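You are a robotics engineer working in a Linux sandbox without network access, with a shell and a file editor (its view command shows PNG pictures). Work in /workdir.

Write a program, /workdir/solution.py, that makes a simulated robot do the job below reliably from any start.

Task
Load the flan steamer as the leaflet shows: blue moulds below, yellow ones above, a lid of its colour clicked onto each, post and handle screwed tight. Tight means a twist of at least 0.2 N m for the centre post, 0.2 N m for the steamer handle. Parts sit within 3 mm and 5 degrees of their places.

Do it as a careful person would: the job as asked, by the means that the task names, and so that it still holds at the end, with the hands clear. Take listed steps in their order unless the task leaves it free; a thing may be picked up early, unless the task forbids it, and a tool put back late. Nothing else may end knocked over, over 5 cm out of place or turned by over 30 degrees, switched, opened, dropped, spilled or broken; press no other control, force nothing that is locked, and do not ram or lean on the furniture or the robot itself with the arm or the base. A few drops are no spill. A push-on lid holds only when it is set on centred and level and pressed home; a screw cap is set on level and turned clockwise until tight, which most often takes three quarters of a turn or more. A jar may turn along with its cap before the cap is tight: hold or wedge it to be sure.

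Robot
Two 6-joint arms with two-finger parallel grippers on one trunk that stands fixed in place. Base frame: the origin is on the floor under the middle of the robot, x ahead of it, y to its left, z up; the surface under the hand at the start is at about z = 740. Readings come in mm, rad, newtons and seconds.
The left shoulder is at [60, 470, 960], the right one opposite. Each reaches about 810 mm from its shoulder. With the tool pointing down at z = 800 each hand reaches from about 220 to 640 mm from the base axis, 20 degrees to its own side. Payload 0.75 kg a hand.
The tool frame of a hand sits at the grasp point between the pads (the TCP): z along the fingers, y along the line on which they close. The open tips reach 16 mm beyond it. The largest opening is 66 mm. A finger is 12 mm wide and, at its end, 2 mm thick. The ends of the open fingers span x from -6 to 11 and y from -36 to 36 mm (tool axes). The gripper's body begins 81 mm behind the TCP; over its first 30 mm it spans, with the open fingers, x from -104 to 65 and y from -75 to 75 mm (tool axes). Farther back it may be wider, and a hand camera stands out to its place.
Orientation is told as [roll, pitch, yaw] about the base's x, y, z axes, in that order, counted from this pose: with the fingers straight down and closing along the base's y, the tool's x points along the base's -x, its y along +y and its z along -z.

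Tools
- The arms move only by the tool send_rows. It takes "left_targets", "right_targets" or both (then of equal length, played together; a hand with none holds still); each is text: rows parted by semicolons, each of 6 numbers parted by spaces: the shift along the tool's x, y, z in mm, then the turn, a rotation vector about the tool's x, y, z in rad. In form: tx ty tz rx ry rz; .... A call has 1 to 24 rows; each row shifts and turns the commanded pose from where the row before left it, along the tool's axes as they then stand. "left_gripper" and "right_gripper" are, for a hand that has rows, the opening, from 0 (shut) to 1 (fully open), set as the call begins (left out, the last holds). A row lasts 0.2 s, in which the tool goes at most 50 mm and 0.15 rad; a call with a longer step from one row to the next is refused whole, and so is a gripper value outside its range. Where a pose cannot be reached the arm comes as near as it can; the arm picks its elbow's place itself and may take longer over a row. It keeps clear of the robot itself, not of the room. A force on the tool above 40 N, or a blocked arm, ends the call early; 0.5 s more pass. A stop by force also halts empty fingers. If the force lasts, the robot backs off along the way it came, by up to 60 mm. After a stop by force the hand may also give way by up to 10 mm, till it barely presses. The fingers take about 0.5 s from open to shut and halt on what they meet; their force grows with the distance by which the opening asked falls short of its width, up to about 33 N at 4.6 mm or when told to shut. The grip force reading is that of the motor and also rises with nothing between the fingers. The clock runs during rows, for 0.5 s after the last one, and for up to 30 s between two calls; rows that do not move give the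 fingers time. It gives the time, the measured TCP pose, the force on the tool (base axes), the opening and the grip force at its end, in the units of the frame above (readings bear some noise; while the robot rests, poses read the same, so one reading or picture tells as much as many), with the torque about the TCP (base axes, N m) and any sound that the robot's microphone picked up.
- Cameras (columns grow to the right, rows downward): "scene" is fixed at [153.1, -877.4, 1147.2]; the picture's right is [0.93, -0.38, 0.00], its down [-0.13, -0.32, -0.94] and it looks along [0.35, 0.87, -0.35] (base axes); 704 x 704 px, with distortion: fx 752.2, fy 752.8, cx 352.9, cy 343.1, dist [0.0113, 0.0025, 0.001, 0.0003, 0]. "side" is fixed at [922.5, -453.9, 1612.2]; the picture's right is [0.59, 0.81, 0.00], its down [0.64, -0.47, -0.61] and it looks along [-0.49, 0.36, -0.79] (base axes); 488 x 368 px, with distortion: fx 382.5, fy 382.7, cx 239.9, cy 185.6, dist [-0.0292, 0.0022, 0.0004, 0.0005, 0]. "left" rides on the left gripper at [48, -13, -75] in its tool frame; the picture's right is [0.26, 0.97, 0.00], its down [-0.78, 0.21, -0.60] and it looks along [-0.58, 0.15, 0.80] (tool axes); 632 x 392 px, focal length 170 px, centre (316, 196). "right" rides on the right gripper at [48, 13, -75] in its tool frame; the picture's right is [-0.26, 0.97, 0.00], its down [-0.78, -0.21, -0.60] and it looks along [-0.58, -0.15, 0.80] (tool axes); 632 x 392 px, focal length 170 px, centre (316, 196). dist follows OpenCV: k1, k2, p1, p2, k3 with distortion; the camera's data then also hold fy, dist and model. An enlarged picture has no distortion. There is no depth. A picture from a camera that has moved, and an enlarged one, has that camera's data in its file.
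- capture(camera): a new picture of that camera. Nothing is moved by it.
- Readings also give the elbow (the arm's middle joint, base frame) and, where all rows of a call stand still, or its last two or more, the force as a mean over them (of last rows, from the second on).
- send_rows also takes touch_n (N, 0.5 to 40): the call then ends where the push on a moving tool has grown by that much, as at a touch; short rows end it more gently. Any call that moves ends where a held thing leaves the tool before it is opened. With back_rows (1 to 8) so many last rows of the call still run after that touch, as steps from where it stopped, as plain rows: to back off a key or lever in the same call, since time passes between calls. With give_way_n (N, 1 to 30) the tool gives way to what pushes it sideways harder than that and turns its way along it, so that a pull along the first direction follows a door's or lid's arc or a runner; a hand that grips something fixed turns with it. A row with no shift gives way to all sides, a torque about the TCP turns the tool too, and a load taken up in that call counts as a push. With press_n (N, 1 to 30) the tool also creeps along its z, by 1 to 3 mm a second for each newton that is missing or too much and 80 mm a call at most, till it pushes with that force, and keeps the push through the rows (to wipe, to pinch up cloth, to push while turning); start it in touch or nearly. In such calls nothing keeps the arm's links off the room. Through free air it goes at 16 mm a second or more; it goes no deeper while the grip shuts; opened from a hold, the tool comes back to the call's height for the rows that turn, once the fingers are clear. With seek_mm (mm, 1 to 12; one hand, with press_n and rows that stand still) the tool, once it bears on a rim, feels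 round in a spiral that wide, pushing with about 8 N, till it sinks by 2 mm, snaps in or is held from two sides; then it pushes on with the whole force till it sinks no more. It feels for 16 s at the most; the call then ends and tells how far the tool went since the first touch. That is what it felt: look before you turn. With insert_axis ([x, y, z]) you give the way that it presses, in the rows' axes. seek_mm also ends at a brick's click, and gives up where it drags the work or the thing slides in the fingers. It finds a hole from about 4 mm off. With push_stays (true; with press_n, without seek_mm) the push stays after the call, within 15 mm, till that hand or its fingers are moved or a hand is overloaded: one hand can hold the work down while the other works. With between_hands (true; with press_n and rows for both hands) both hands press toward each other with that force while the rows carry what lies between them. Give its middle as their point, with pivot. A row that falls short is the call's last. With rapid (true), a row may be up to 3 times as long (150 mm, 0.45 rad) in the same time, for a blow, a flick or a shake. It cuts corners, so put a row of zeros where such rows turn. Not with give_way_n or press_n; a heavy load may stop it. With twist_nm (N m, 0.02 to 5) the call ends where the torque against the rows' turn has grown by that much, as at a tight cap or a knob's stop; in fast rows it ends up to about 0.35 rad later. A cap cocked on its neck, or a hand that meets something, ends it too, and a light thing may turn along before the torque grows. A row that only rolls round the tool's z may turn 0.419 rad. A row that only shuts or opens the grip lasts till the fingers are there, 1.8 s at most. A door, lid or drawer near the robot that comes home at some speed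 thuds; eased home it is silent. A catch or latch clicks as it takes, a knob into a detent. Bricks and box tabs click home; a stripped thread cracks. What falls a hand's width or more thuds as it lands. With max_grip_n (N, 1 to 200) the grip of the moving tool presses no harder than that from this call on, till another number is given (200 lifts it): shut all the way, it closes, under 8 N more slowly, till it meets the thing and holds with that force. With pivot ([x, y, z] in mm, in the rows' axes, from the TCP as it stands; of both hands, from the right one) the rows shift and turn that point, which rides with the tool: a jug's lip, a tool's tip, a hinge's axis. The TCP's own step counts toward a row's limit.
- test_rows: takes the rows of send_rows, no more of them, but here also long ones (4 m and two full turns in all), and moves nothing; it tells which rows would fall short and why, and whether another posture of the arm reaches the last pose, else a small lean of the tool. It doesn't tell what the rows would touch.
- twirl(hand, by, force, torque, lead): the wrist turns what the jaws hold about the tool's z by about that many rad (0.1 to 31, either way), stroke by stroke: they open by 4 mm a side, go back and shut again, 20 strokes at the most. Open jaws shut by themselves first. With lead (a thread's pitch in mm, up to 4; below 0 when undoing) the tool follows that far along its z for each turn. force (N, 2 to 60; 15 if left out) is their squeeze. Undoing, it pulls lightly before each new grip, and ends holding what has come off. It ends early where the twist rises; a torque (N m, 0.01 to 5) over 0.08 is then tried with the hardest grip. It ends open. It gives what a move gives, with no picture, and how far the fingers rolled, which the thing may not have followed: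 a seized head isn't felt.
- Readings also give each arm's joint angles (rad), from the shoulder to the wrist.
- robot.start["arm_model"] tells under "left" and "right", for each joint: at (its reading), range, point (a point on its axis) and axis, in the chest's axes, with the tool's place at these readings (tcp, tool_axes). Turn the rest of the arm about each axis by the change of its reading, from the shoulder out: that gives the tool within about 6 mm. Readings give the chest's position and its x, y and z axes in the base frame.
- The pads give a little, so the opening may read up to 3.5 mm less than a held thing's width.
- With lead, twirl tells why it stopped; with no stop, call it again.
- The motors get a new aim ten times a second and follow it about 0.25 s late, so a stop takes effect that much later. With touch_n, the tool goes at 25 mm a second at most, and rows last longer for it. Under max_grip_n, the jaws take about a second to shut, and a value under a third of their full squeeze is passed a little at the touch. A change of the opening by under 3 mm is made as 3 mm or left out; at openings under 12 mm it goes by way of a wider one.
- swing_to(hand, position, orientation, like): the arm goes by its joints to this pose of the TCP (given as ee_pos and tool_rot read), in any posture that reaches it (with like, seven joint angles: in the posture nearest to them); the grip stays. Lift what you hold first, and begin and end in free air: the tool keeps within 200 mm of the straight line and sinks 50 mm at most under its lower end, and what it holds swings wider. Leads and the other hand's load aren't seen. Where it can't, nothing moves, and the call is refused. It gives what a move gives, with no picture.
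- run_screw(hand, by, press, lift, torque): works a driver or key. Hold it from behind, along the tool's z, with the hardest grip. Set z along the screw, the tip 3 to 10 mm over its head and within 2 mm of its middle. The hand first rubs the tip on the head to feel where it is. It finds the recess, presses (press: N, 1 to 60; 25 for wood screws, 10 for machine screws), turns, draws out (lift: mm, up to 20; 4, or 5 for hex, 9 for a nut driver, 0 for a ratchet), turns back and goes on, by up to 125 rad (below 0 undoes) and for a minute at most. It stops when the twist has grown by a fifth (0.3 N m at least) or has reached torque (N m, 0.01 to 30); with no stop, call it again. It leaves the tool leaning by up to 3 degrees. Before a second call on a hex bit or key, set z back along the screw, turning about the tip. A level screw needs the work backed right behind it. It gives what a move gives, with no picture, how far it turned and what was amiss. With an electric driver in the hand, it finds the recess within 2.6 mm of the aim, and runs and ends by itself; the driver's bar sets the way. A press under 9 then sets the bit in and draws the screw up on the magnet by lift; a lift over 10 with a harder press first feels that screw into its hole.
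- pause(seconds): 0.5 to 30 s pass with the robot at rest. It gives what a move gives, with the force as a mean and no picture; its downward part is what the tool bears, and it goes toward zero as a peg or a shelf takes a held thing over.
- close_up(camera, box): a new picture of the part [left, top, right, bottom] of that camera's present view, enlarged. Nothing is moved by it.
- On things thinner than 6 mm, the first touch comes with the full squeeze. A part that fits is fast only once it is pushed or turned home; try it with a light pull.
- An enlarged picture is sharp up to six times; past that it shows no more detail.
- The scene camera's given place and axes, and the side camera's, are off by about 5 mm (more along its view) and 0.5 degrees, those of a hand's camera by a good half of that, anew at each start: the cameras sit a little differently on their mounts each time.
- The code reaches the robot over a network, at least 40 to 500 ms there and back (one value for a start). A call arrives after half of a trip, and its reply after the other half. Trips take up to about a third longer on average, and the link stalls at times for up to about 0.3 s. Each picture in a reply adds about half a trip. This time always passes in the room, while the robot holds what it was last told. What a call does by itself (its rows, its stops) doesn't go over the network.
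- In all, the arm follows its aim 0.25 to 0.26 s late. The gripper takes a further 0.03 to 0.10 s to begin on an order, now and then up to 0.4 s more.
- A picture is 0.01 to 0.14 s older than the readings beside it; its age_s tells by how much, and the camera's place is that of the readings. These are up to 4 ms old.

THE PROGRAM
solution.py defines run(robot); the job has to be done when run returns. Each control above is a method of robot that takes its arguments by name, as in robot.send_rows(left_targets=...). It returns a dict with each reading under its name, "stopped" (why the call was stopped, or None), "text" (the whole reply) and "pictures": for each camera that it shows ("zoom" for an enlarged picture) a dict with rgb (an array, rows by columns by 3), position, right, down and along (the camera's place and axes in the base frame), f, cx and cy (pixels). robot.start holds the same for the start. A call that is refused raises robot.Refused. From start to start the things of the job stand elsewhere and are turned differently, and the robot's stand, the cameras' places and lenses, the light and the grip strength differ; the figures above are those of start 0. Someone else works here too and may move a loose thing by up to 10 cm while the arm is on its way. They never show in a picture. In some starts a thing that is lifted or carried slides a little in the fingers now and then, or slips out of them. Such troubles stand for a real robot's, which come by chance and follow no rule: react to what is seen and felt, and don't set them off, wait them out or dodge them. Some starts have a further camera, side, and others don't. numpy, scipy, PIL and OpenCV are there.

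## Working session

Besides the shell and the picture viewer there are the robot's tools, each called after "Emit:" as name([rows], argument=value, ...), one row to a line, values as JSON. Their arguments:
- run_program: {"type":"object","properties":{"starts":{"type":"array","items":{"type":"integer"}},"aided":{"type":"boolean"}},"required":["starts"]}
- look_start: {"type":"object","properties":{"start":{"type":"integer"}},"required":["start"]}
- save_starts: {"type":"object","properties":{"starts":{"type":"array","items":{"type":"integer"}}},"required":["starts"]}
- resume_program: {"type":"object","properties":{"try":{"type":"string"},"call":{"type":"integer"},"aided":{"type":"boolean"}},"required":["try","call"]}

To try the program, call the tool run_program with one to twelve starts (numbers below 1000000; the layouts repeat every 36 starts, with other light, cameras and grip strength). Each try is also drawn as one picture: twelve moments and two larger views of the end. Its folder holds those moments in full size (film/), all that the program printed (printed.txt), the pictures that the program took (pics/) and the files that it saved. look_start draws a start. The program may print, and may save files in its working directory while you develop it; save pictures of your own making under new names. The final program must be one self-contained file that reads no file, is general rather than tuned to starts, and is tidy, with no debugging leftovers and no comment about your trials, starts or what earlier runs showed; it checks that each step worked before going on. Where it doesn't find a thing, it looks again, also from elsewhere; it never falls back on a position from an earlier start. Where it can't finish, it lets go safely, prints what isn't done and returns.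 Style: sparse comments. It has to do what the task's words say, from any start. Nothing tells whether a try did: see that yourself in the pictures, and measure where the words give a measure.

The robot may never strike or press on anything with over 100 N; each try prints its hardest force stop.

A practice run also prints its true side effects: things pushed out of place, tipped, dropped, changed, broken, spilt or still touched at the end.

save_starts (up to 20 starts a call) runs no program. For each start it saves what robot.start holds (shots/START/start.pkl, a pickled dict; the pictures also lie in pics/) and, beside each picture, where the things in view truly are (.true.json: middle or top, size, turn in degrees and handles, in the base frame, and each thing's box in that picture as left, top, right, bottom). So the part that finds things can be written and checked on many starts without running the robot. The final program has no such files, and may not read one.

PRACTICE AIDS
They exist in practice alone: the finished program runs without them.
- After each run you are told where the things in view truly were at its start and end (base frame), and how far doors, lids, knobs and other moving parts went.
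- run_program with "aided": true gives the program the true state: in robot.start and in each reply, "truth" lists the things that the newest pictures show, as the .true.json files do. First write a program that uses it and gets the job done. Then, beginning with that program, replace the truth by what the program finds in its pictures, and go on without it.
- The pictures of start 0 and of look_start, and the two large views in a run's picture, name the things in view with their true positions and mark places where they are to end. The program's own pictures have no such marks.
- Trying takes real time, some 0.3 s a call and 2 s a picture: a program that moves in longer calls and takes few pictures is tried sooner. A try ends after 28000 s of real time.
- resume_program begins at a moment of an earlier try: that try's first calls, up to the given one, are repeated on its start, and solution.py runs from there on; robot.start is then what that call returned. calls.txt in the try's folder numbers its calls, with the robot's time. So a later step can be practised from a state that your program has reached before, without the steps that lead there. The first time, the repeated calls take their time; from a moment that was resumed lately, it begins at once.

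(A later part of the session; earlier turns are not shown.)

```bash
cd /workdir/dev; cat p3_task.py
```

```text
# ---------------------------------------------------------------- the things on the table

class Kind:
    """A sort of part: where it is pinched, its width there, the opening for it, and how deep its seat takes it."""

    def __init__(self, name, shape, count, pinch=0.0, pad=TIP, width=0.0, gape=0.0, engage=0.0):
        self.name, self.shape, self.count = name, shape, count
        self.pinch, self.pad, self.width, self.gape, self.engage = pinch, np.array(pad), width, gape, engage


PAN_KIND, STAND_KIND = Kind("pan", PAN, 1), Kind("stand", STAND, 0)
RACK_KIND = Kind("rack", RACK, 2, 14, (2.5, 0, 8), 21, 38, STUD)
MOULD_KINDS = {c: Kind(c + " mould", MOULDS[c], 3, 40, (2.5, 0, 4), 55, 66, 6.5) for c in MOULDS}
LID_KINDS = {c: Kind(c + " lid", LIDS[c], 3, 21.5, (2.5, 0, 8.5), 15, 38, 4.7) for c in LIDS}
POST_KIND = Kind("post", POST, 1, 60, (0, 0, 6), 28, 48, 7)
HANDLE_KIND = Kind("handle", HANDLE, 1, 63, (0, 0, 6), 34, 54, 7)
SCREWS = (POST_KIND, HANDLE_KIND)
STAND_TOP, PEG_SPACING, THREAD, LID_REST, LID_HOME = TABLE + 14, 81.0, 4.0, 40.3, 39.0

# What gives each kind away in a wide picture: a hue, as a ring or disc at some height.
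SIGNS = [("grey", (0, 80), 4, [RACK_KIND]),
         ("yellow", (0, 30), 22, [MOULD_KINDS["yellow"], LID_KINDS["yellow"]]),
         ("blue", (0, 30), 20, [MOULD_KINDS["blue"], LID_KINDS["blue"]]),
         ("rim", (23, 31), 45, list(MOULD_KINDS.values())),
         ("dark", (0, 18), 78, [HANDLE_KIND]), ("grey", (0, 16), 50, [POST_KIND])]
KINDS = list(dict.fromkeys(kind for *_, kinds in SIGNS for kind in kinds))


class Thing:
    """`floor` is the height at which it is known to stand level, `base` the part of the steamer that bears it."""

    def __init__(self, kind, pose, floor=None):
        self.kind, self.shape, self.pose, self.floor = kind, kind.shape, pose, floor
        self.base, self.held, self.settled = None, None, False

    @property
    def at(self):
        return self.pose[:3, 3]

    def level(self):
        return self.pose if self.floor is None else upright([*self.at[:2], self.floor], yaw_of(self.pose))

    def cloud(self, margin=0.0, pose=None):
        points = self.shape.outline
        spread = np.sign(points - [0, 0, self.shape.height / 2]) * UP + points * [1, 1, 0] / np.hypot(
            points[:, :1], points[:, 1:2])
        return apply(self.pose if pose is None else pose, points + margin * spread)

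    def pillars(self):
        """Upright columns (x, y, radius, top) that enclose the thing."""
        lean = lean_of(self.pose)
        if lean > 6 * DEG:
            points = self.cloud()
            return np.c_[points[:, :2], np.full(len(points), 7), points[:, 2]]
        circles = self.shape.circles[self.shape.circles[:, 2] > 3.95]
        centres = apply(self.pose, circles[:, [0, 1, 3]])
        columns = np.c_[centres[:, :2], np.maximum(circles[:, 2], 8), centres[:, 2] + circles[:, 2] * np.sin(lean)]
        if self.kind is PAN_KIND:
            columns = np.r_[columns, [[*apply(self.pose, (x, y, 0))[:2], 20, TABLE + 24]
                                      for x in (-15, 15) for y in (-98, 98)]]
        return columns


def pillars(things):
    return np.concatenate([[[0, 0, 1e4, TABLE]], *(t.pillars() for t in things)])


def headroom(points, columns, margin):
    """How far the points could sink before they meet a column that is within the margin of them."""
    aside = np.hypot(points[:, :1] - columns[:, 0], points[:, 1:2] - columns[:, 1]) - columns[:, 2]
    return np.where(aside < margin, points[:, 2:] - columns[:, 3], np.inf).min()


def swung(A, B, turn, part):
    """The hand's axes on the way from A to B, turning about the vertical by `turn` in all."""
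    return rot(UP * turn * part) @ blend(A, frame(R=rot(-UP * turn)) @ B, part)[:3, :3]


def at_depths(view, pose, rises):
    """The pose shifted along the line of sight, by these heights."""
    ray = view.pose[:3, 3] - pose[:3, 3]
    return [frame(ray / ray[2] * rise) @ pose for rise in rises]


class Bench:
    """What is known of the things on the table, and the looking and travelling between them."""

    def __init__(self, robot):
        self.robot = robot
        self.left, self.right = self.arms = Arm(robot, "left"), Arm(robot, "right")
        self.things, self.lost, self.parked, self.headings = [], {}, [], {}

    def all(self, kind):
        return [t for t in self.things if t.kind is kind]

    def loose(self, kind):
        return [t for t in self.all(kind) if t.base is None]

    def missing(self, kind):
        return len(self.all(kind)) < kind.count

    @property
    def pan(self):
        return self.all(PAN_KIND)[0]

    def nearest_arm(self, point):
        return min(self.arms, key=lambda arm: apart(arm.shoulder, point))

    def family(self, root):
        return [root] + [member for t in self.things if t.base is root for member in self.family(t)]

    def around(self, point, *but, within=330):
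        return [t for t in self.things if t not in but and apart(t.at, point) < within]

    def forget(self, thing):
        self.things.remove(thing)
        self.lost[thing.kind] = apply(thing.pose, thing.shape.height / 2 * UP)

    # ---- travelling

    def travel(self, arm, goal, width=None, **options):
        """Takes the hand to the goal; a load goes as low as the things in between allow."""
        for other in self.arms:
            if other is not arm and other not in self.parked:
                self.park(other)
        self.parked = [other for other in self.parked if other is not arm]
        self.cross(arm, goal, width, **options)

    def park(self, arm):
        self.cross(arm, frame((300, 540 * arm.side, TABLE + 270), tool_axes(0.3 * arm.side, 0)), FULL_WIDTH)
        self.parked.append(arm)

    def cross(self, arm, goal, width, **options):
        start, load = arm.hand, arm.load
        cloud = hand_cloud(max(arm.width, width or 0))
        cloud = np.r_[cloud, load.cloud(0, load.held)] if load else cloud
        columns = pillars([t for t in self.things if t is not load])
        corners = [start[:2, 3], goal[:2, 3]]
        if apart(*corners) > 130:  # keep in front of the leaflet
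            corners[1:1] = [(600, y) for x, y in corners if x > 610]
        corners = np.array(corners)
        marks = np.r_[0, np.cumsum(np.linalg.norm(np.diff(corners, axis=0), axis=1) + 1e-6)]
        pace, short = (32 if load else 44), wrap(azimuth_of(goal) - azimuth_of(start))
        pitch = np.linalg.norm(rotvec(swung(start, goal, short, 0).T @ rot(-UP * short) @ goal[:3, :3]))
        for turn in (short, short - np.sign(short) * 2 * np.pi):
            n = 3 * int(max(marks[-1] / pace, np.hypot(turn, pitch) / 0.135) + 1)
            way = np.linspace(0, marks[-1], n + 1)
            poses = [frame([*(np.interp(s, marks, c) for c in corners.T), 0], swung(start, goal, turn, s / way[-1]))
                     for s in way]
            need = np.array([12 - headroom(np.r_[apply(pose, cloud), arm.forearm(pose)], columns, 18 if load else 28)
                             for pose in poses])
            if not load:
                need = np.maximum(need + 10, min(TABLE + 90, max(start[2, 3], goal[2, 3])))
            need = np.array([need[max(k - 2, 0):k + 3].max() for k in range(0, n + 1, 3)])
            need[[0, -1]] = np.maximum(need[[0, -1]], [start[2, 3], goal[2, 3]])
            need = np.minimum(np.maximum.accumulate(need), np.maximum.accumulate(need[::-1])[::-1])
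            need = (need - np.abs(way[::3, None] - way[::3])).max(1)
            stops = [raised(pose, height) for pose, height in zip(poses[::3], need)]
            stops = stops[int(need[0] < start[2, 3] + 2):len(stops) - int(need[-1] < goal[2, 3] + 2)] + [goal]
            if arm.path(stops, 48):
                return arm.move(*stops, pace=48, width=width, **options)
        raise Trouble(f"the {arm.name} hand has no way to {goal[:3, 3].round()}")

    def look_from(self, arm, point, height, swing=0.0):
        """Brings the point on the table into the free part of the hand camera's view; tells if that was possible."""
        for tilt in np.array([12, 25, 0, 38, 50]) * DEG:
            R = tool_axes(arm.bearing(point) + swing, tilt)
            ray = R @ [-0.17, 0, 1]
            goal = frame([*point[:2], TABLE] + ray * height / ray[2] - R @ arm.mount[:3, 3], R)
            if arm.reaches(goal):
                self.travel(arm, goal, FULL_WIDTH)
                return True
        return False

    # ---- looking

    def fit(self, view, thing, guess, **options):
        others = [(t.shape, t.pose) for t in self.around(guess[:3, 3], thing, within=190)]
        return Fit(view, guess, alone(thing.shape), others, **options)

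    def sight(self, arm, thing, search, learn=True):
        """Looks where exactly a loose thing stands; one that has gone is forgotten."""
        level, screw = thing.floor is not None, thing.kind in SCREWS
        spread = (6, 5, 0.1, 0.1) if not level else (6, 2, 0.005, 0.05) if screw else (6, 4, 0.015, 0.05)
        fit = self.fit(arm.view(thing.cloud(search + 4, thing.level())), thing, thing.level(), spread=spread,
                       search=search, search_yaw=0.1 * (thing.kind is RACK_KIND and search > 10))
        show("sight " + thing.kind.name, fit)  #D
        if not fit.good(0.45 if screw else 0.55) or fit.mismatch() > 0.4:
            self.forget(thing)
            raise Trouble(f"the {thing.kind.name} is not where it was")
        thing.pose = arm.calibrate(fit, thing.floor) @ fit.pose if learn and level and not screw else fit.pose

    def fit_family(self, view, root, search):
        """Fits the pan or a rack, with all that it bears."""
        members, rack = self.family(root), root.kind is RACK_KIND
        parts = [(t.shape, inv(root.pose) @ t.pose) for t in members]
        others = [(t.shape, t.pose) for t in self.around(root.at, *members, within=260)]
        fits = []
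        for guess in ([root.pose] if search < 5 else []) + at_depths(view, root.level(), (0, -5, 5)):
            fits.append(Fit(view, guess, parts, others, (5, 4, 0.03, 0.04 if rack else 0.001), search, 0.07 * rack))
            if fits[-1].share > 0.78:
                break
        fit = max(fits, key=lambda f: f.share)
        show("family %s %d" % (root.kind.name, len(fits)), fit)  #D
        return fit

    def sight_family(self, arm, view, root, search, learn=False):
        fit = self.fit_family(view, root, search)
        if not fit.good(0.5, 60):
            self.headings.pop(arm, None)
            raise Trouble("the steamer is not where it was")
        self.carry_along(root, arm.calibrate(fit, root.floor) @ fit.pose if learn else fit.pose)

    def carry_along(self, root, pose):
        members, change, shift = self.family(root), pose @ inv(root.pose), frame(pose[:3, 3] - root.at)
        for t in self.family(self.pan):
            t.pose = (change if t in members else shift) @ t.pose

    def sight_load(self, arm, view):
        """Looks how the load sits in the fingers."""
        thing = arm.load
        thing.pose = arm.hand @ thing.held
        fit = self.fit(view, thing, thing.pose, spread=(1.5, 1.2, 0.012, 0.03), search=2)
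        if not fit.good(0.65):
            fits = [self.fit(view, thing, raised(thing.pose, -drop), spread=(3, 3, 0.08, 0.08), search=5)
                    for drop in (0, 4, 8)]
            fit = max(fits, key=lambda f: f.share) if max(f.share for f in fits) > fit.share + 0.12 else fit
        show("held " + thing.kind.name, fit)  #D
        log("   slid", difference(inv(arm.hand) @ fit.pose, thing.held) * [1, 1, 1, 57, 57, 57], "w", arm.width)  #D
        if fit.good(0.5):
            thing.pose, thing.held = fit.pose, inv(arm.hand) @ fit.pose

    # ---- searching

    def survey(self):
        for arm in self.arms:
            arm.find_mount(self.robot.start["pictures"][arm.name])
            arm.sync()
        self.sweep([(430, -90, 380), (600, -330, 340), (450, 170, 380), (430, 500, 380), (650, 470, 320)], KINDS)

    def sweep(self, spots, kinds, tipped=False):
        """Looks at these spots (x, y, height, swing) and then all over the table, until the kinds are complete."""
        grid = [(x, y, 300, swing) for swing in (0, 0.7) for y in (570, 340, 100, -120, -340) for x in (350, 640)]
        for k, (x, y, *manner) in enumerate(spots + grid):
            if not any(self.missing(kind) for kind in kinds):
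                return
            arm = self.nearest_arm((x, y))
            self.tune(arm)
            if self.look_from(arm, (x, y), *manner):
                self.scan(arm, kinds, tipped, thorough=tipped or k >= len(spots))

    def search(self, kind):
        x, y = self.lost.get(kind, (450, 0))[:2]
        spots = [(x, y, 260, 0), (x, y, 260, 0.9), (x, y, 260, -0.9), (x, y, 400, 0)]
        self.sweep(spots, [kind, HANDLE_KIND] if kind is POST_KIND else [kind], True)

    def scan(self, arm, wanted, tipped, thorough):
        """Takes a closer look at all that might be one of the missing things."""
        wide = arm.view()
        for hue, radii, height, kinds in SIGNS:
            tried, misses = [], 0
            while misses < 2 + thorough and any(k in wanted and self.missing(k) for k in kinds):
                if kinds == [POST_KIND] and (self.post_by_stand(arm) or not thorough):
                    break
                wide.pose = arm.hand @ arm.mount
                known = [t.cloud(7) for t in self.things if hue not in LIDS or t.kind in kinds]
                seeds = [*wide.blobs(hue, radii, TABLE + height, known)]
                if kinds[0] in self.lost and hue not in MOULDS and wide.sees(self.lost[kinds[0]][None]).all():
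                    seeds.insert(0, self.lost[kinds[0]])
                seeds = [seed for seed in seeds if all(apart(seed, other) > 25 for other in tried)]
                if not seeds or hue == "rim" and not thorough:
                    break
                tried.append(seeds[0])
                misses += not self.examine(arm, seeds[0], kinds, tipped)

    def tune(self, arm):
        """Finds the pan, which tells how the hand really stands and ties the two arms' measures together."""
        middle = (450, 80) if self.missing(PAN_KIND) else self.pan.at
        for swing, height in ((0, 330), (0.5, 300), (-0.5, 400), (0, 440)):
            if arm in self.headings:
                return
            if self.look_from(arm, middle, height, swing):
                for seed in arm.view().blobs("red", (86, 100), TABLE + 20, [])[:2]:
                    if self.find_pan(arm, seed):
                        break
        if arm not in self.headings:
            raise Trouble("the pan can't be found")

    def find_pan(self, arm, seed):
        view, at = arm.view(seed + block((-135, -135, 0), (135, 135, 0), 90)), seed
        others = [] if self.missing(PAN_KIND) else [(t.shape, t.pose) for t in self.family(self.pan)[1:]]
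        for lean in (0.08, 0.03):
            shift = frame((at - self.pan.at) * [1, 1, 0]) if others else None
            fit = max((Fit(view, guess, alone(PAN), [(shape, shift @ pose) for shape, pose in others],
                           (15, 250 * lean, lean, 0.001), 400 * lean)
                       for guess in at_depths(view, upright([*at[:2], TABLE]), np.arange(-2, 3) * 100 * lean)),
                      key=lambda f: f.share)
            show("pan", fit)  #D
            if not fit.good(0.55, 80 if others else 200):
                return False
            at = (arm.calibrate(fit, TABLE) @ fit.pose)[:3, 3]
            view.pose = arm.hand @ arm.mount
        heading = self.heading(view, at)
        log("heading", heading / DEG)  #D
        if self.missing(PAN_KIND):
            self.things.append(Thing(PAN_KIND, upright(at, heading), TABLE))
        elif apart(at, self.pan.at) < 25 and not others:
            log("shift", self.pan.at - at)  #D
            arm.shift((self.pan.at - at) * [1, 1, 0])
        else:
            self.carry_along(self.pan, upright(at, heading))
        self.headings[arm] = heading
        return True

    @staticmethod
    def heading(view, at):
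        """The direction square to the pan's ears."""
        points = np.array([at + polar(r, a * DEG, 22) for r in (104, 107, 110) for a in range(360)])
        outside = np.isinf(view.cast(view.project(points), [(PAN, upright(at))])[0])
        red = (view.sample(view.tinted("red") - 0.5, points) * outside).reshape(6, 180).mean(0)
        score = sum(np.roll(red, k) * np.cos(k * np.pi / 30) for k in range(-24, 25))
        return wrap((score.argmax() - 90) * DEG, np.pi)

    def examine(self, arm, seed, kinds, tipped):
        reach = max(max(k.shape.radius, k.shape.height / 2) for k in kinds) + 38
        view = arm.view(seed + block((-reach, -reach, -15), (reach, reach, 25), 300))
        found = [self.recognise(view, Thing(kind, np.eye(4)), seed, tipped) for kind in kinds]
        score, fit, thing = max(found, key=lambda item: item[0])
        show("found %s %.2f" % (thing.kind.name, score), fit)  #D
        if score < (0.42 if thing.kind in SCREWS else 0.55):
            return False
        learn = thing.floor is not None and thing.kind not in SCREWS
        thing.pose = arm.calibrate(fit, thing.floor) @ fit.pose if learn else fit.pose
        twins = sorted(self.loose(thing.kind), key=lambda t: apart(t.at, thing.at))
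        if twins and (apart(twins[0].at, thing.at) < 35 or not self.missing(thing.kind)):
            self.things.remove(twins[0])
        if self.missing(thing.kind):
            self.things.append(thing)
        return True

    def recognise(self, view, thing, seed, tipped):
        """How well the thing explains what is seen toward the seed: standing, else in any pose of rest."""
        kind, eye = thing.kind, view.pose[:3, 3]
        ray = (seed - eye) / (seed[2] - eye[2])
        rate = lambda fit: (fit.share - fit.mismatch() / 2) * min(1, fit.count / 70)
        turn = 60 * DEG * (kind is RACK_KIND)
        standing = []
        for floor in (STAND_TOP, TABLE)[kind not in SCREWS:1 + (tipped or kind not in SCREWS)]:
            middle = seed + ray * (floor + 0.75 * thing.shape.height - seed[2]) * (kind in SCREWS)
            fit = self.fit(view, thing, upright([*middle[:2], floor]), search=32, search_yaw=turn,
                           spread=(8, 3, 0.01, 0.1) if kind in SCREWS else (8, 5, 0.025, 0.1))
            standing.append((rate(fit), fit, floor))
        score, fit, thing.floor = max(standing, key=lambda item: item[0])
        if not tipped or score > 0.72 and lean_of(fit.pose) < 2 * DEG and abs(fit.pose[2, 3] - thing.floor) < 4:
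            return score, fit, thing
        columns, centre = pillars(self.around(seed, within=260)), thing.shape.height / 2 * UP
        heights, fits = np.arange(TABLE, TABLE + 210, 4.0), []
        for lean in np.array((0, 12, 24) if turn else (0, 20, 40, 62, 86, 115, 145, 180)) * DEG:
            for direction in np.linspace(0, 2 * np.pi, max(int(18 * np.sin(lean)), 1), endpoint=False):
                R = rot(polar(lean, direction)) @ rot(UP * yaw_of(fit.pose))
                poses = [frame(seed + ray * (z - seed[2]) - R @ centre, R) for z in heights]
                free = np.array([headroom(thing.cloud(0, pose), columns, -6) > -2 for pose in poses])
                fits += [self.fit(view, thing, poses[k + 1], spread=(8, 8, 0.2, 0.2), search=15)
                         for k in np.flatnonzero(free[1:] & ~free[:-1])[:3]]
        fits = [self.fit(view, thing, f.pose, spread=(8, 8, 0.2, 0.2), search=6, search_yaw=turn)
                for f in sorted(fits, key=rate)[-6:]]
        best = max(fits, key=rate, default=fit)
        if rate(best) > score + 0.05:
            score, fit, thing.floor = rate(best), best, None
        return score, fit, thing

    def post_by_stand(self, arm):
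        """The post stands on the other peg of the wooden stand that bears the handle."""
        for handle in self.loose(HANDLE_KIND):
            if handle.floor != STAND_TOP or POST_KIND in self.lost and self.all(STAND_KIND):
                continue
            view = arm.view(handle.at + block((-120, -120, 0), (120, 120, 70), 300))
            angles, board = np.arange(0, 360, 2) * DEG, block((10, -20, 0), (100, 20, 0), 5)
            pine = view.tinted("pine") - 0.3
            scores = [view.sample(pine, apply(upright(handle.level()[:3, 3], a), board)).mean() for a in angles]
            stand = upright(handle.level()[:3, 3] * [1, 1, 0] + TABLE * UP, angles[np.argmax(scores)])
            post = Thing(POST_KIND, upright(apply(stand, (PEG_SPACING, 0, STAND_TOP - TABLE))), STAND_TOP)
            fit = self.fit(view, post, post.pose, spread=(5, 2, 0.005, 0.1), search=12)
            show("post by stand %.2f" % max(scores), fit)  #D
            if max(scores) > 0.1:
                post.pose = fit.pose if fit.good(0.45) else post.pose
                self.things = [t for t in self.things if t.kind is not STAND_KIND] + [post, Thing(STAND_KIND, stand)]
                return True
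        return False
```

```bash
cd /workdir/dev; cat p1_vision.py
```

```text
"""Loads the flan steamer: racks, moulds, lids, centre post and handle. Lengths in mm, angles in rad."""
from itertools import chain

import cv2
import numpy as np

UP = np.array([0.0, 0.0, 1.0])
TABLE = 740.0
DEG = np.pi / 180


# ---------------------------------------------------------------- geometry

def rot(vector):
    return cv2.Rodrigues(np.asarray(vector, float))[0]


def rotvec(R):
    skew = np.array([R[2, 1] - R[1, 2], R[0, 2] - R[2, 0], R[1, 0] - R[0, 1]]) / 2
    sine, cosine = np.linalg.norm(skew), (np.trace(R) - 1) / 2
    if sine < 1e-6:
        return skew if cosine > 0 else cv2.Rodrigues(np.ascontiguousarray(R))[0].ravel()
    return skew / sine * np.arctan2(sine, cosine)


def frame(position=(0, 0, 0), R=np.eye(3)):
    T = np.eye(4)
    T[:3, :3], T[:3, 3] = R, position
    return T


def upright(position, yaw=0.0):
    return frame(position, rot([0, 0, yaw]))


def inv(T):
    return frame(-T[:3, :3].T @ T[:3, 3], T[:3, :3].T)


def apply(T, points):
    return np.asarray(points, float) @ T[:3, :3].T + T[:3, 3]


def nudged(T, step):
    return frame(T[:3, 3] + step[:3], rot(step[3:]) @ T[:3, :3])


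def difference(A, B):
    return np.r_[A[:3, 3] - B[:3, 3], rotvec(A[:3, :3] @ B[:3, :3].T)]


def raised(T, height):
    return frame(T[:3, 3] + height * UP, T[:3, :3])


def orthonormal(M):
    u, _, v = np.linalg.svd(np.asarray(M, float))
    return u @ v


def polar(radius, angle, z=0.0):
    return np.array([radius * np.cos(angle), radius * np.sin(angle), z])


def wrap(angle, period=2 * np.pi):
    return (angle + period / 2) % period - period / 2


def yaw_of(T):
    return np.arctan2(T[1, 0] - T[0, 1], T[0, 0] + T[1, 1])


def lean_of(T):
    return np.arccos(np.clip(T[2, 2], -1, 1))


def apart(a, b):
    return float(np.hypot(a[0] - b[0], a[1] - b[1]))


# ---------------------------------------------------------------- shapes of the parts

# Look of each material: log(R/G), log(B/G), and darkness.
LOOKS = {"table": (0.33, -0.30, 0), "blue": (-0.62, 0.55, 0), "yellow": (0.22, -1.35, 0), "red": (0.95, -0.1, 0),
         "cream": (0.07, -0.12, 0), "steel": (0.04, -0.05, 0), "dark": (0.03, -0.03, -1.1),
         "cocoa": (0.32, -0.28, 0), "custard": (0.11, -0.45, 0), "mirror": (0.2, -0.2, 0)}
MATERIALS = list(LOOKS)
LOOK = np.array(list(LOOKS.values()))
MIRROR = MATERIALS.index("mirror")


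class Shape:
    """Turned solids; a profile lists r, z, material, r, z, material, ..., r, z."""

    def __init__(self, *profiles):
        faces = []
        for centre, p in profiles:
            faces += [(*centre[:2], p[i], p[i + 1], p[i + 3], p[i + 4], MATERIALS.index(p[i + 2]))
                      for i in range(0, len(p) - 2, 3)]
        self.faces = np.array(faces, float)
        circles = np.unique(np.r_[self.faces[:, [0, 1, 2, 3]], self.faces[:, [0, 1, 4, 5]]], axis=0)
        self.circles = circles[circles[:, 2] > 0]
        self.radius = (np.hypot(self.circles[:, 0], self.circles[:, 1]) + self.circles[:, 2]).max()
        self.height = self.faces[:, [3, 5]].max()
        self.outline = np.array([polar(r, a, z) for x, y, r, z in self.circles if x == y == 0
                                 for a in np.linspace(0, 2 * np.pi, 24 if r > 40 else 12, endpoint=False)])

    def cast(self, eye, rays):
        """Distance to the first face that each ray meets, and its material."""
        cx, cy, r0, z0, r1, z1, material = self.faces.T
        dx, dy, dz = rays.T[:, :, None]
        ox, oy, flat = eye[0] - cx, eye[1] - cy, z0 == z1
        slope = (r1 - r0) / np.where(flat, 1, z1 - z0)
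        re = r0 + slope * (eye[2] - z0)
        with np.errstate(all="ignore"):
            a = dx * dx + dy * dy - (slope * dz) ** 2
            b = ox * dx + oy * dy - re * slope * dz
            root = np.sqrt(b * b - a * (ox * ox + oy * oy - re * re))
            t = (z0 - eye[2]) / dz
            r = np.hypot(ox + t * dx, oy + t * dy)
            best = np.where(flat & (t > 0) & ((r - r0) * (r - r1) <= 0), t, np.inf)
            for t in ((-b - root) / a, (-b + root) / a):
                z = eye[2] + t * dz
                best = np.where(~flat & (t > 0) & ((z - z0) * (z - z1) <= 0) & (t < best), t, best)
        return best.min(1), material[best.argmin(1)].astype(int)

    def contours(self, eye, spacing):
        """Points and tangents on all circles and on the outlines of all cones."""
        points, tangents = [], []
        for cx, cy, r, z in self.circles:
            a = np.linspace(0, 2 * np.pi, int(np.clip(2 * np.pi * r / spacing, 10, 130)), endpoint=False)
            points.append(np.c_[cx + r * np.cos(a), cy + r * np.sin(a), np.full(len(a), z)])
            tangents.append(np.c_[-np.sin(a), np.cos(a), 0 * a])
        for cx, cy, r0, z0, r1, z1, _ in self.faces:
            if z1 - z0 < 2 * spacing:
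                continue
            cosine = (r0 + (r1 - r0) / (z1 - z0) * (eye[2] - z0)) / max(apart(eye, (cx, cy)), 1e-6)
            if abs(cosine) < 1:
                for a in np.arctan2(eye[1] - cy, eye[0] - cx) + np.arccos(cosine) * np.array([-1, 1]):
                    low, high = polar(r0, a, z0) + [cx, cy, 0], polar(r1, a, z1) + [cx, cy, 0]
                    n = int((z1 - z0) / spacing)
                    points.append(low + (np.arange(n)[:, None] + 0.5) / n * (high - low))
                    tangents.append(np.tile((high - low) / np.linalg.norm(high - low), (n, 1)))
        return np.concatenate(points), np.concatenate(tangents)


AXIS = (0, 0)
RING_RADIUS, PLATE, HUB = 54.0, 3.0, 20.0
BOSS, POST_HEAD, STUD, MOULD_HEIGHT = 18.0, 68.0, 31.0, 45.0
RINGS = [polar(RING_RADIUS, a * DEG, PLATE) for a in (0, 120, 240)]
HOLES = [polar(r, (a + b) * DEG, PLATE) for a in (60, 180, 300)
         for r, b in ((35, 0), (52, 0), (69, 0), (69, 13), (69, -13))]
PAN = Shape((AXIS, (88, 0, "red", 97, 6, "red", 97, 23, "red", 96, 24, "red", 91.7, 24, "red", 91, 6, "cream",
                    24, 6, "mirror", 22, BOSS, "steel", 4, BOSS, "mirror", 4, 47.8, "mirror", 3, 49, "steel", 0, 49)))
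RACK = Shape((AXIS, (82, 0.8, "mirror", 82, PLATE, "steel", 11, PLATE, "steel", 11, HUB, "steel", 0, HUB)),
             *[(c, (27.8, PLATE, "steel", 27.8, 9.5, "steel", 25, 9.5, "steel", 24.3, PLATE)) for c in RINGS],
             *[(c, (3.9, PLATE + 0.05, "dark", 0, PLATE + 0.05)) for c in HOLES])
MOULDS = {colour: Shape((AXIS, (0, 0, colour, 21, 0, colour, 22.6, 2, colour, 27.6, 42.4, "mirror", 28, 42.4, "mirror",
                                28, MOULD_HEIGHT, "steel", 26.4, MOULD_HEIGHT, filling, 25.5, 36, filling, 0, 36)))
          for colour, filling in (("blue", "cocoa"), ("yellow", "custard"))}
LIDS = {colour: Shape((AXIS, (0, 0, colour, 31.3, 0, colour, 31.3, 5.8, colour, 30.4, 8.6, colour, 7, 10.5, "dark",
                              8.5, 22.5, "dark", 6.6, 24.9, "dark", 0, 24.9))) for colour in ("blue", "yellow")}
POST = Shape((AXIS, (9, 0, "mirror", 9, 51, "mirror", 15, 52.5, "mirror", 15, 67, "steel", 14.2, POST_HEAD, "steel",
                     4, POST_HEAD, "mirror", 4, 97.8, "mirror", 3, 99, "steel", 0, 99)))
HANDLE = Shape((AXIS, (9, 0, "mirror", 9, 49.5, "dark", 9.5, 49.5, "dark", 17.9, 56.3, "dark", 17.9, 70, "dark",
                       12.4, 75, "dark", 0, 76)))
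STAND = Shape(*[((x, 0), (30, 0, "table", 30, 14, "table", 4, 14, "mirror", 4, 28, "steel", 0, 28)) for x in (0, 81)])


# ---------------------------------------------------------------- pictures

WORK_AREA = np.array([[255, -520], [820, 760]])
HUES = {"red": lambda red, blue, light: (red + blue > 0.25) & (red > 0.4),
        "blue": lambda red, blue, light: red - blue < -0.02,
        "yellow": lambda red, blue, light: red + blue < -0.17,
        "grey": lambda red, blue, light: (np.abs(red - blue - 0.15) < 0.17) & (light > -0.45),
        "dark": lambda red, blue, light: (np.abs(red - blue - 0.25) < 0.3) & (light < -0.45),
        "rim": lambda red, blue, light: light - cv2.GaussianBlur(light, (0, 0), 2.5) > 0.07,
        "pine": lambda red, blue, light: (red + blue < -0.05) & (red - blue > 0.45) & (light > 0)}


class View:
    """One picture with its camera's pose; `hidden` are convex clouds of points that block it."""

    def __init__(self, picture, pose, hidden=()):
        self.pose, self.f = pose, picture["f"]
        self.centre = np.array([picture["cx"], picture["cy"]])
        self.rgb = cv2.GaussianBlur(np.asarray(picture["rgb"], np.float32), (0, 0), 0.6)
        log = np.log(cv2.GaussianBlur(self.rgb, (0, 0), 0.6) + 12)
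        self.look = np.dstack([log[..., 0] - log[..., 1], log[..., 2] - log[..., 1], log.max(2)])
        self.size, self.plain = np.array(self.rgb.shape[1::-1]), None
        self.free = np.ones(self.rgb.shape[:2], np.uint8)
        for cloud in hidden:
            cv2.fillConvexPoly(self.free, cv2.convexHull(self.project(cloud).astype(np.int32)), 0)
        self.free = cv2.erode(self.free, np.ones((9, 9), np.uint8), borderValue=0)

    def project(self, points):
        local = apply(inv(self.pose), points)
        return local[:, :2] / np.maximum(local[:, 2:], 3) * self.f + self.centre

    def rays(self, uv):
        rays = np.c_[(uv - self.centre) / self.f, np.ones(len(uv))] @ self.pose[:3, :3].T
        return rays / np.linalg.norm(rays, axis=1)[:, None]

    def sees(self, points):
        uv = np.clip(self.project(points), 0, self.size - 1).round().astype(int)
        return (self.free[uv[:, 1], uv[:, 0]] > 0) & (apply(inv(self.pose), points)[:, 2] > 15)

    def scale(self, point):
        """Pixels per mm at a point."""
        return self.f / np.linalg.norm(point - self.pose[:3, 3])

    def sample(self, image, points):
        uv = np.clip(self.project(points), 0, self.size - 1).round().astype(int)
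        return image[uv[:, 1], uv[:, 0]] * self.sees(points)

    def tinted(self, hue):
        """Which pixels have this hue, with the table's wood as the measure of light and colour cast."""
        if self.plain is None:
            points = np.c_[np.mgrid[280:680:8, -440:640:8].reshape(2, -1).T, np.full(50 * 135, TABLE)]
            uv = self.project(points[self.sees(points)]).round().astype(int)
            wood = self.look[uv[:, 1], uv[:, 0]]
            wood = wood[np.abs(wood[:, :2] - LOOK[0, :2]).max(1) < 0.2]
            cast = np.median(wood, axis=0) - LOOK[0] if len(wood) > 20 else [0, 0, np.median(self.look[..., 2])]
            self.plain = np.moveaxis(self.look - cast, 2, 0)
        return HUES[hue](*self.plain)

    def blobs(self, hue, radii, height, known):
        """Middles of rings or discs of the hue at this height, other than the known clouds; best first."""
        mask = self.tinted(hue).astype(np.float32)
        for cloud in known:
            if self.sees(cloud).any():
                cv2.fillConvexPoly(mask, cv2.convexHull(self.project(cloud).astype(np.int32)), 0)
        (x0, y0), (x1, y1) = WORK_AREA + [[-120], [120]]
        cells = np.mgrid[x0:x1:3, y0:y1:3]
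        points = np.c_[cells.reshape(2, -1).T, np.full(cells[0].size, height)]
        plan = self.sample(mask, points).reshape(cells[0].shape).astype(np.float32)
        r = np.hypot(*np.mgrid[-135:136:3, -135:136:3])
        inside, outside = (r >= radii[0]) & (r <= radii[1]), (r > radii[1] + 8) & (r < radii[1] + 30)
        score = cv2.GaussianBlur(cv2.filter2D(plan, -1, inside / inside.sum() - outside / outside.sum()), (0, 0), 2)
        peaks = (score >= cv2.dilate(score, np.ones((int(radii[1] / 1.5) | 1,) * 2, np.uint8))) & (score > 0.08)
        points = points[peaks.ravel()][np.argsort(-score[peaks])]
        return points[((points[:, :2] > WORK_AREA[0]) & (points[:, :2] < WORK_AREA[1])).all(1)]

    def cast(self, uv, bodies):
        rays = self.rays(uv)
        depth, material = np.full(len(uv), np.inf), np.zeros(len(uv), int)
        for shape, pose in bodies:
            eye, local = apply(inv(pose), self.pose[:3, 3]), rays @ pose[:3, :3]
            miss = np.linalg.norm(np.cross(local, [0, 0, shape.height / 2] - eye), axis=1)
            near = np.flatnonzero(miss < np.hypot(shape.radius, shape.height / 2))
            if len(near):
                d, m = shape.cast(eye, local[near])
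                material[near] = np.where(d < depth[near], m, material[near])
                depth[near] = np.minimum(d, depth[near])
        return depth, material

    def edges(self, bodies, others=()):
        """The bodies' visible edges: points, normals in the picture, and the change of look across them."""
        points, tangents, eye = [], [], self.pose[:3, 3]
        for shape, pose in bodies:
            p, t = shape.contours(apply(inv(pose), eye), max(4 / self.scale(pose[:3, 3]), 1.2))
            points.append(apply(pose, p))
            tangents.append(t @ pose[:3, :3].T)
        points, tangents = np.concatenate(points), np.concatenate(tangents)
        seen = self.sees(points)
        points, tangents = points[seen], tangents[seen]
        uv = self.project(points)
        normals = (self.project(points + 0.1 * tangents) - uv)[:, ::-1] * [1, -1]
        normals /= np.linalg.norm(normals, axis=1)[:, None] + 1e-9
        depth, material = self.cast(np.r_[uv + 0.35 * normals, uv - 0.35 * normals], [*bodies, *others])
        depth, (outer, inner) = depth.reshape(2, -1), material.reshape(2, -1)
        change = LOOK[outer] - LOOK[inner]
        faint = np.linalg.norm(change, axis=1) < 0.3
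        change[faint] = 0
        keep = (np.abs(depth.min(0) - np.linalg.norm(points - eye, axis=1)) < 2 + 4 / self.scale(bodies[0][1][:3, 3]))
        keep &= (outer != inner) & (~faint | (outer == MIRROR) | (inner == MIRROR))
        return points[keep], normals[keep], change[keep]

    def across(self, image, uv, normals, offsets):
        at = (uv[:, None] + normals[:, None] * offsets[..., None]).astype(np.float32)
        return cv2.remap(image, at[..., 0], at[..., 1], cv2.INTER_LINEAR, borderMode=cv2.BORDER_REPLICATE)

    def responses(self, uv, normals, change, reach):
        """How well the picture matches each edge at whole pixels from -reach to reach; 1 is as expected."""
        look = self.across(self.look, uv, normals, np.arange(-reach - 1.5, reach + 2))
        step = look[:, 3:] - look[:, :-3]
        strength = (change ** 2).sum(1)[:, None]
        signed = np.einsum("ntc,nc->nt", step, change) / np.maximum(strength, 1e-6)
        plain = np.linalg.norm(step, axis=2)
        return np.where(strength > 0, signed + 0.5 * np.tanh(plain / 0.5) * (signed > -0.1), np.tanh(plain / 0.4))

    def match(self, uv, normals, change, reach):
        """Offset of the best match along each normal, nan where there is none."""
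        response = self.responses(uv, normals, change, reach + 1)
        mid, t = response[:, 1:-1], np.arange(-reach, reach + 1)
        peak = (mid >= response[:, :-2]) & (mid >= response[:, 2:]) & (mid > 0.25)
        score = peak * np.sqrt(np.clip(mid, 0, 1.5)) * np.exp(-(t / reach) ** 2)
        offsets = t[score.argmax(1)][:, None] + np.arange(-2, 2.1, 0.5)
        slope = (np.diff(self.across(self.rgb, uv, normals, offsets), axis=1) ** 2).sum(2) + 1e-3
        found = (slope * (offsets[:, 1:] - 0.25)).sum(1) / slope.sum(1)
        return np.where(peak.any(1), found, np.nan)

    def jacobian(self, points, normals, centre):
        """Pixels along each normal per shift, and per turn about the centre."""
        local = apply(inv(self.pose), points)
        slope = np.c_[normals, -(normals * local[:, :2]).sum(1) / local[:, 2]] * (self.f / local[:, 2:])
        slope = slope @ self.pose[:3, :3].T
        return np.c_[slope, np.cross(points - centre, slope)]


class Fit:
    """Where a rigid group of bodies really stands in a view, starting from a guess of its pose.

    `spread` is how far the guess may be off (mm across, mm up, rad of lean, rad of yaw); `search` widens the
    first step by so many mm, `search_yaw` by so many rad."""

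    def __init__(self, view, pose, parts, others=(), spread=(5, 3, 0.03, 0.03), search=0.0, search_yaw=0.0):
        self.view, self.pose, self.parts, self.others = view, pose, parts, others
        self.share, self.count, self.information = 0.0, 0, np.zeros((6, 6))
        self.prior = np.diag(1 / np.array(spread, float)[[0, 0, 1, 2, 2, 3]] ** 2)
        if search:
            self.search(search, search_yaw)
        if search > 15 or search_yaw:
            self.search(5, min(search_yaw, 0.05))
        guess = self.pose
        for reaches in ((7, 5, 4), (2.5, 1.5), (1.0, 0.6, 0.6))[search <= 15:]:
            self.refine(guess, reaches)

    def edges(self):
        return self.view.edges([(shape, self.pose @ place) for shape, place in self.parts], self.others)

    def search(self, span, turn):
        points, normals, change = self.edges()
        if len(points) < 12:
            return
        some = np.unique(np.linspace(0, len(points) - 1, 260).astype(int))
        points, normals, change = points[some], normals[some], change[some]
        view, centre = self.view, self.pose[:3, 3]
        step = max(span / 16, 1.2 / view.scale(centre), 0.7)
        ticks = np.arange(-round(span / step), round(span / step) + 1) * step
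        shifts = np.array([(x, y, 0) for x in ticks for y in ticks if np.hypot(x, y) <= span + step / 2])
        width = max(1.5, 0.75 * step * view.scale(centre))
        look = cv2.GaussianBlur(view.look, (0, 0), width / 2) if width > 1.6 else view.look
        strength, best = (change ** 2).sum(1), (-np.inf, None)
        for yaw in np.linspace(-turn, turn, 2 * int(np.ceil(turn / 0.035)) + 1):
            R = rot(self.pose[:3, 2] * yaw)
            moved = ((points - centre) @ R.T + centre + shifts[:, None]).reshape(-1, 3)
            uv = view.project(moved).reshape(len(shifts), -1, 2)
            a, b = (cv2.remap(look, (uv + s * width * normals).astype(np.float32), None, cv2.INTER_LINEAR,
                              borderMode=cv2.BORDER_REPLICATE) for s in (1, -1))
            signed = np.clip(np.einsum("snc,nc->sn", a - b, change) / np.maximum(strength, 1e-6), -0.3, 0.8)
            score = np.where(strength > 0, signed, np.minimum(np.linalg.norm(a - b, axis=2), 0.3))
            score = (score * view.sees(moved).reshape(len(shifts), -1)).sum(1)
            if score.max() > best[0]:
                best = score.max(), frame(centre + shifts[score.argmax()], R @ self.pose[:3, :3])
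        self.pose = best[1]

    def refine(self, guess, reaches):
        points, normals, change = self.edges()
        self.share, self.count = 0.0, len(points)
        if self.count < 12:
            return
        view, local = self.view, apply(inv(self.pose), points)
        scale = view.scale(points.mean(0))
        weight = np.where(change.any(1), 1, 0.4) * min(1, 40 / self.count) / 0.35 ** 2
        for reach in reaches:
            reach = int(np.clip(np.ceil(reach * scale), 2, 14))
            uv = view.project(apply(self.pose, local))
            offsets = view.match(uv, normals, change, reach)
            found = ~np.isnan(offsets)
            targets = uv + np.nan_to_num(offsets)[:, None] * normals
            for softness in (reach / 2, reach / 3, max(reach / 5, 0.5)):
                points = apply(self.pose, local)
                error = ((targets - view.project(points)) * normals).sum(1)
                J = view.jacobian(points, normals, self.pose[:3, 3])
                w = weight * found / (1 + (error / softness) ** 2) ** 2
                self.information = J.T * w @ J
                step = np.linalg.solve(self.information + self.prior,
                                       J.T @ (w * error) - self.prior @ difference(self.pose, guess))
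                self.pose = nudged(self.pose, step)
        self.share = float(np.average(found & (np.abs(error) < max(1.0, 0.3 * scale)), weights=weight))

    def mismatch(self):
        """The area in which blue or yellow is seen but not expected, or the other way round, over the bodies' own."""
        view, bodies = self.view, [(shape, self.pose @ place) for shape, place in self.parts]
        uv = view.project(np.concatenate([apply(pose, shape.outline) for shape, pose in bodies]))
        pad = 0.15 * np.ptp(uv, axis=0)
        uv = np.array(np.meshgrid(*np.linspace(uv.min(0) - pad, uv.max(0) + pad, 26).T)).reshape(2, -1).T
        u, v = np.clip(uv, 0, view.size - 1).astype(int).T
        material, free = view.cast(uv, [*bodies, *self.others])[1], view.free[v, u] > 0
        wrong = (view.tinted("blue")[v, u] != (material == MATERIALS.index("blue"))) | (
            view.tinted("yellow")[v, u] != np.isin(material, [MATERIALS.index("yellow"), MATERIALS.index("custard")]))
        return (wrong & free).sum() / max((np.isfinite(view.cast(uv, bodies)[0]) & free).sum(), 1)

    def doubt(self):
        """Standard deviation across, from the picture and the guess together."""
        return float(np.sqrt(np.linalg.eigvalsh(np.linalg.inv(self.information + self.prior)[:2, :2]).max()))

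    def good(self, share=0.55, count=25):
        return self.share >= share and self.count >= count


def alone(shape):
    return [(shape, np.eye(4))]
```

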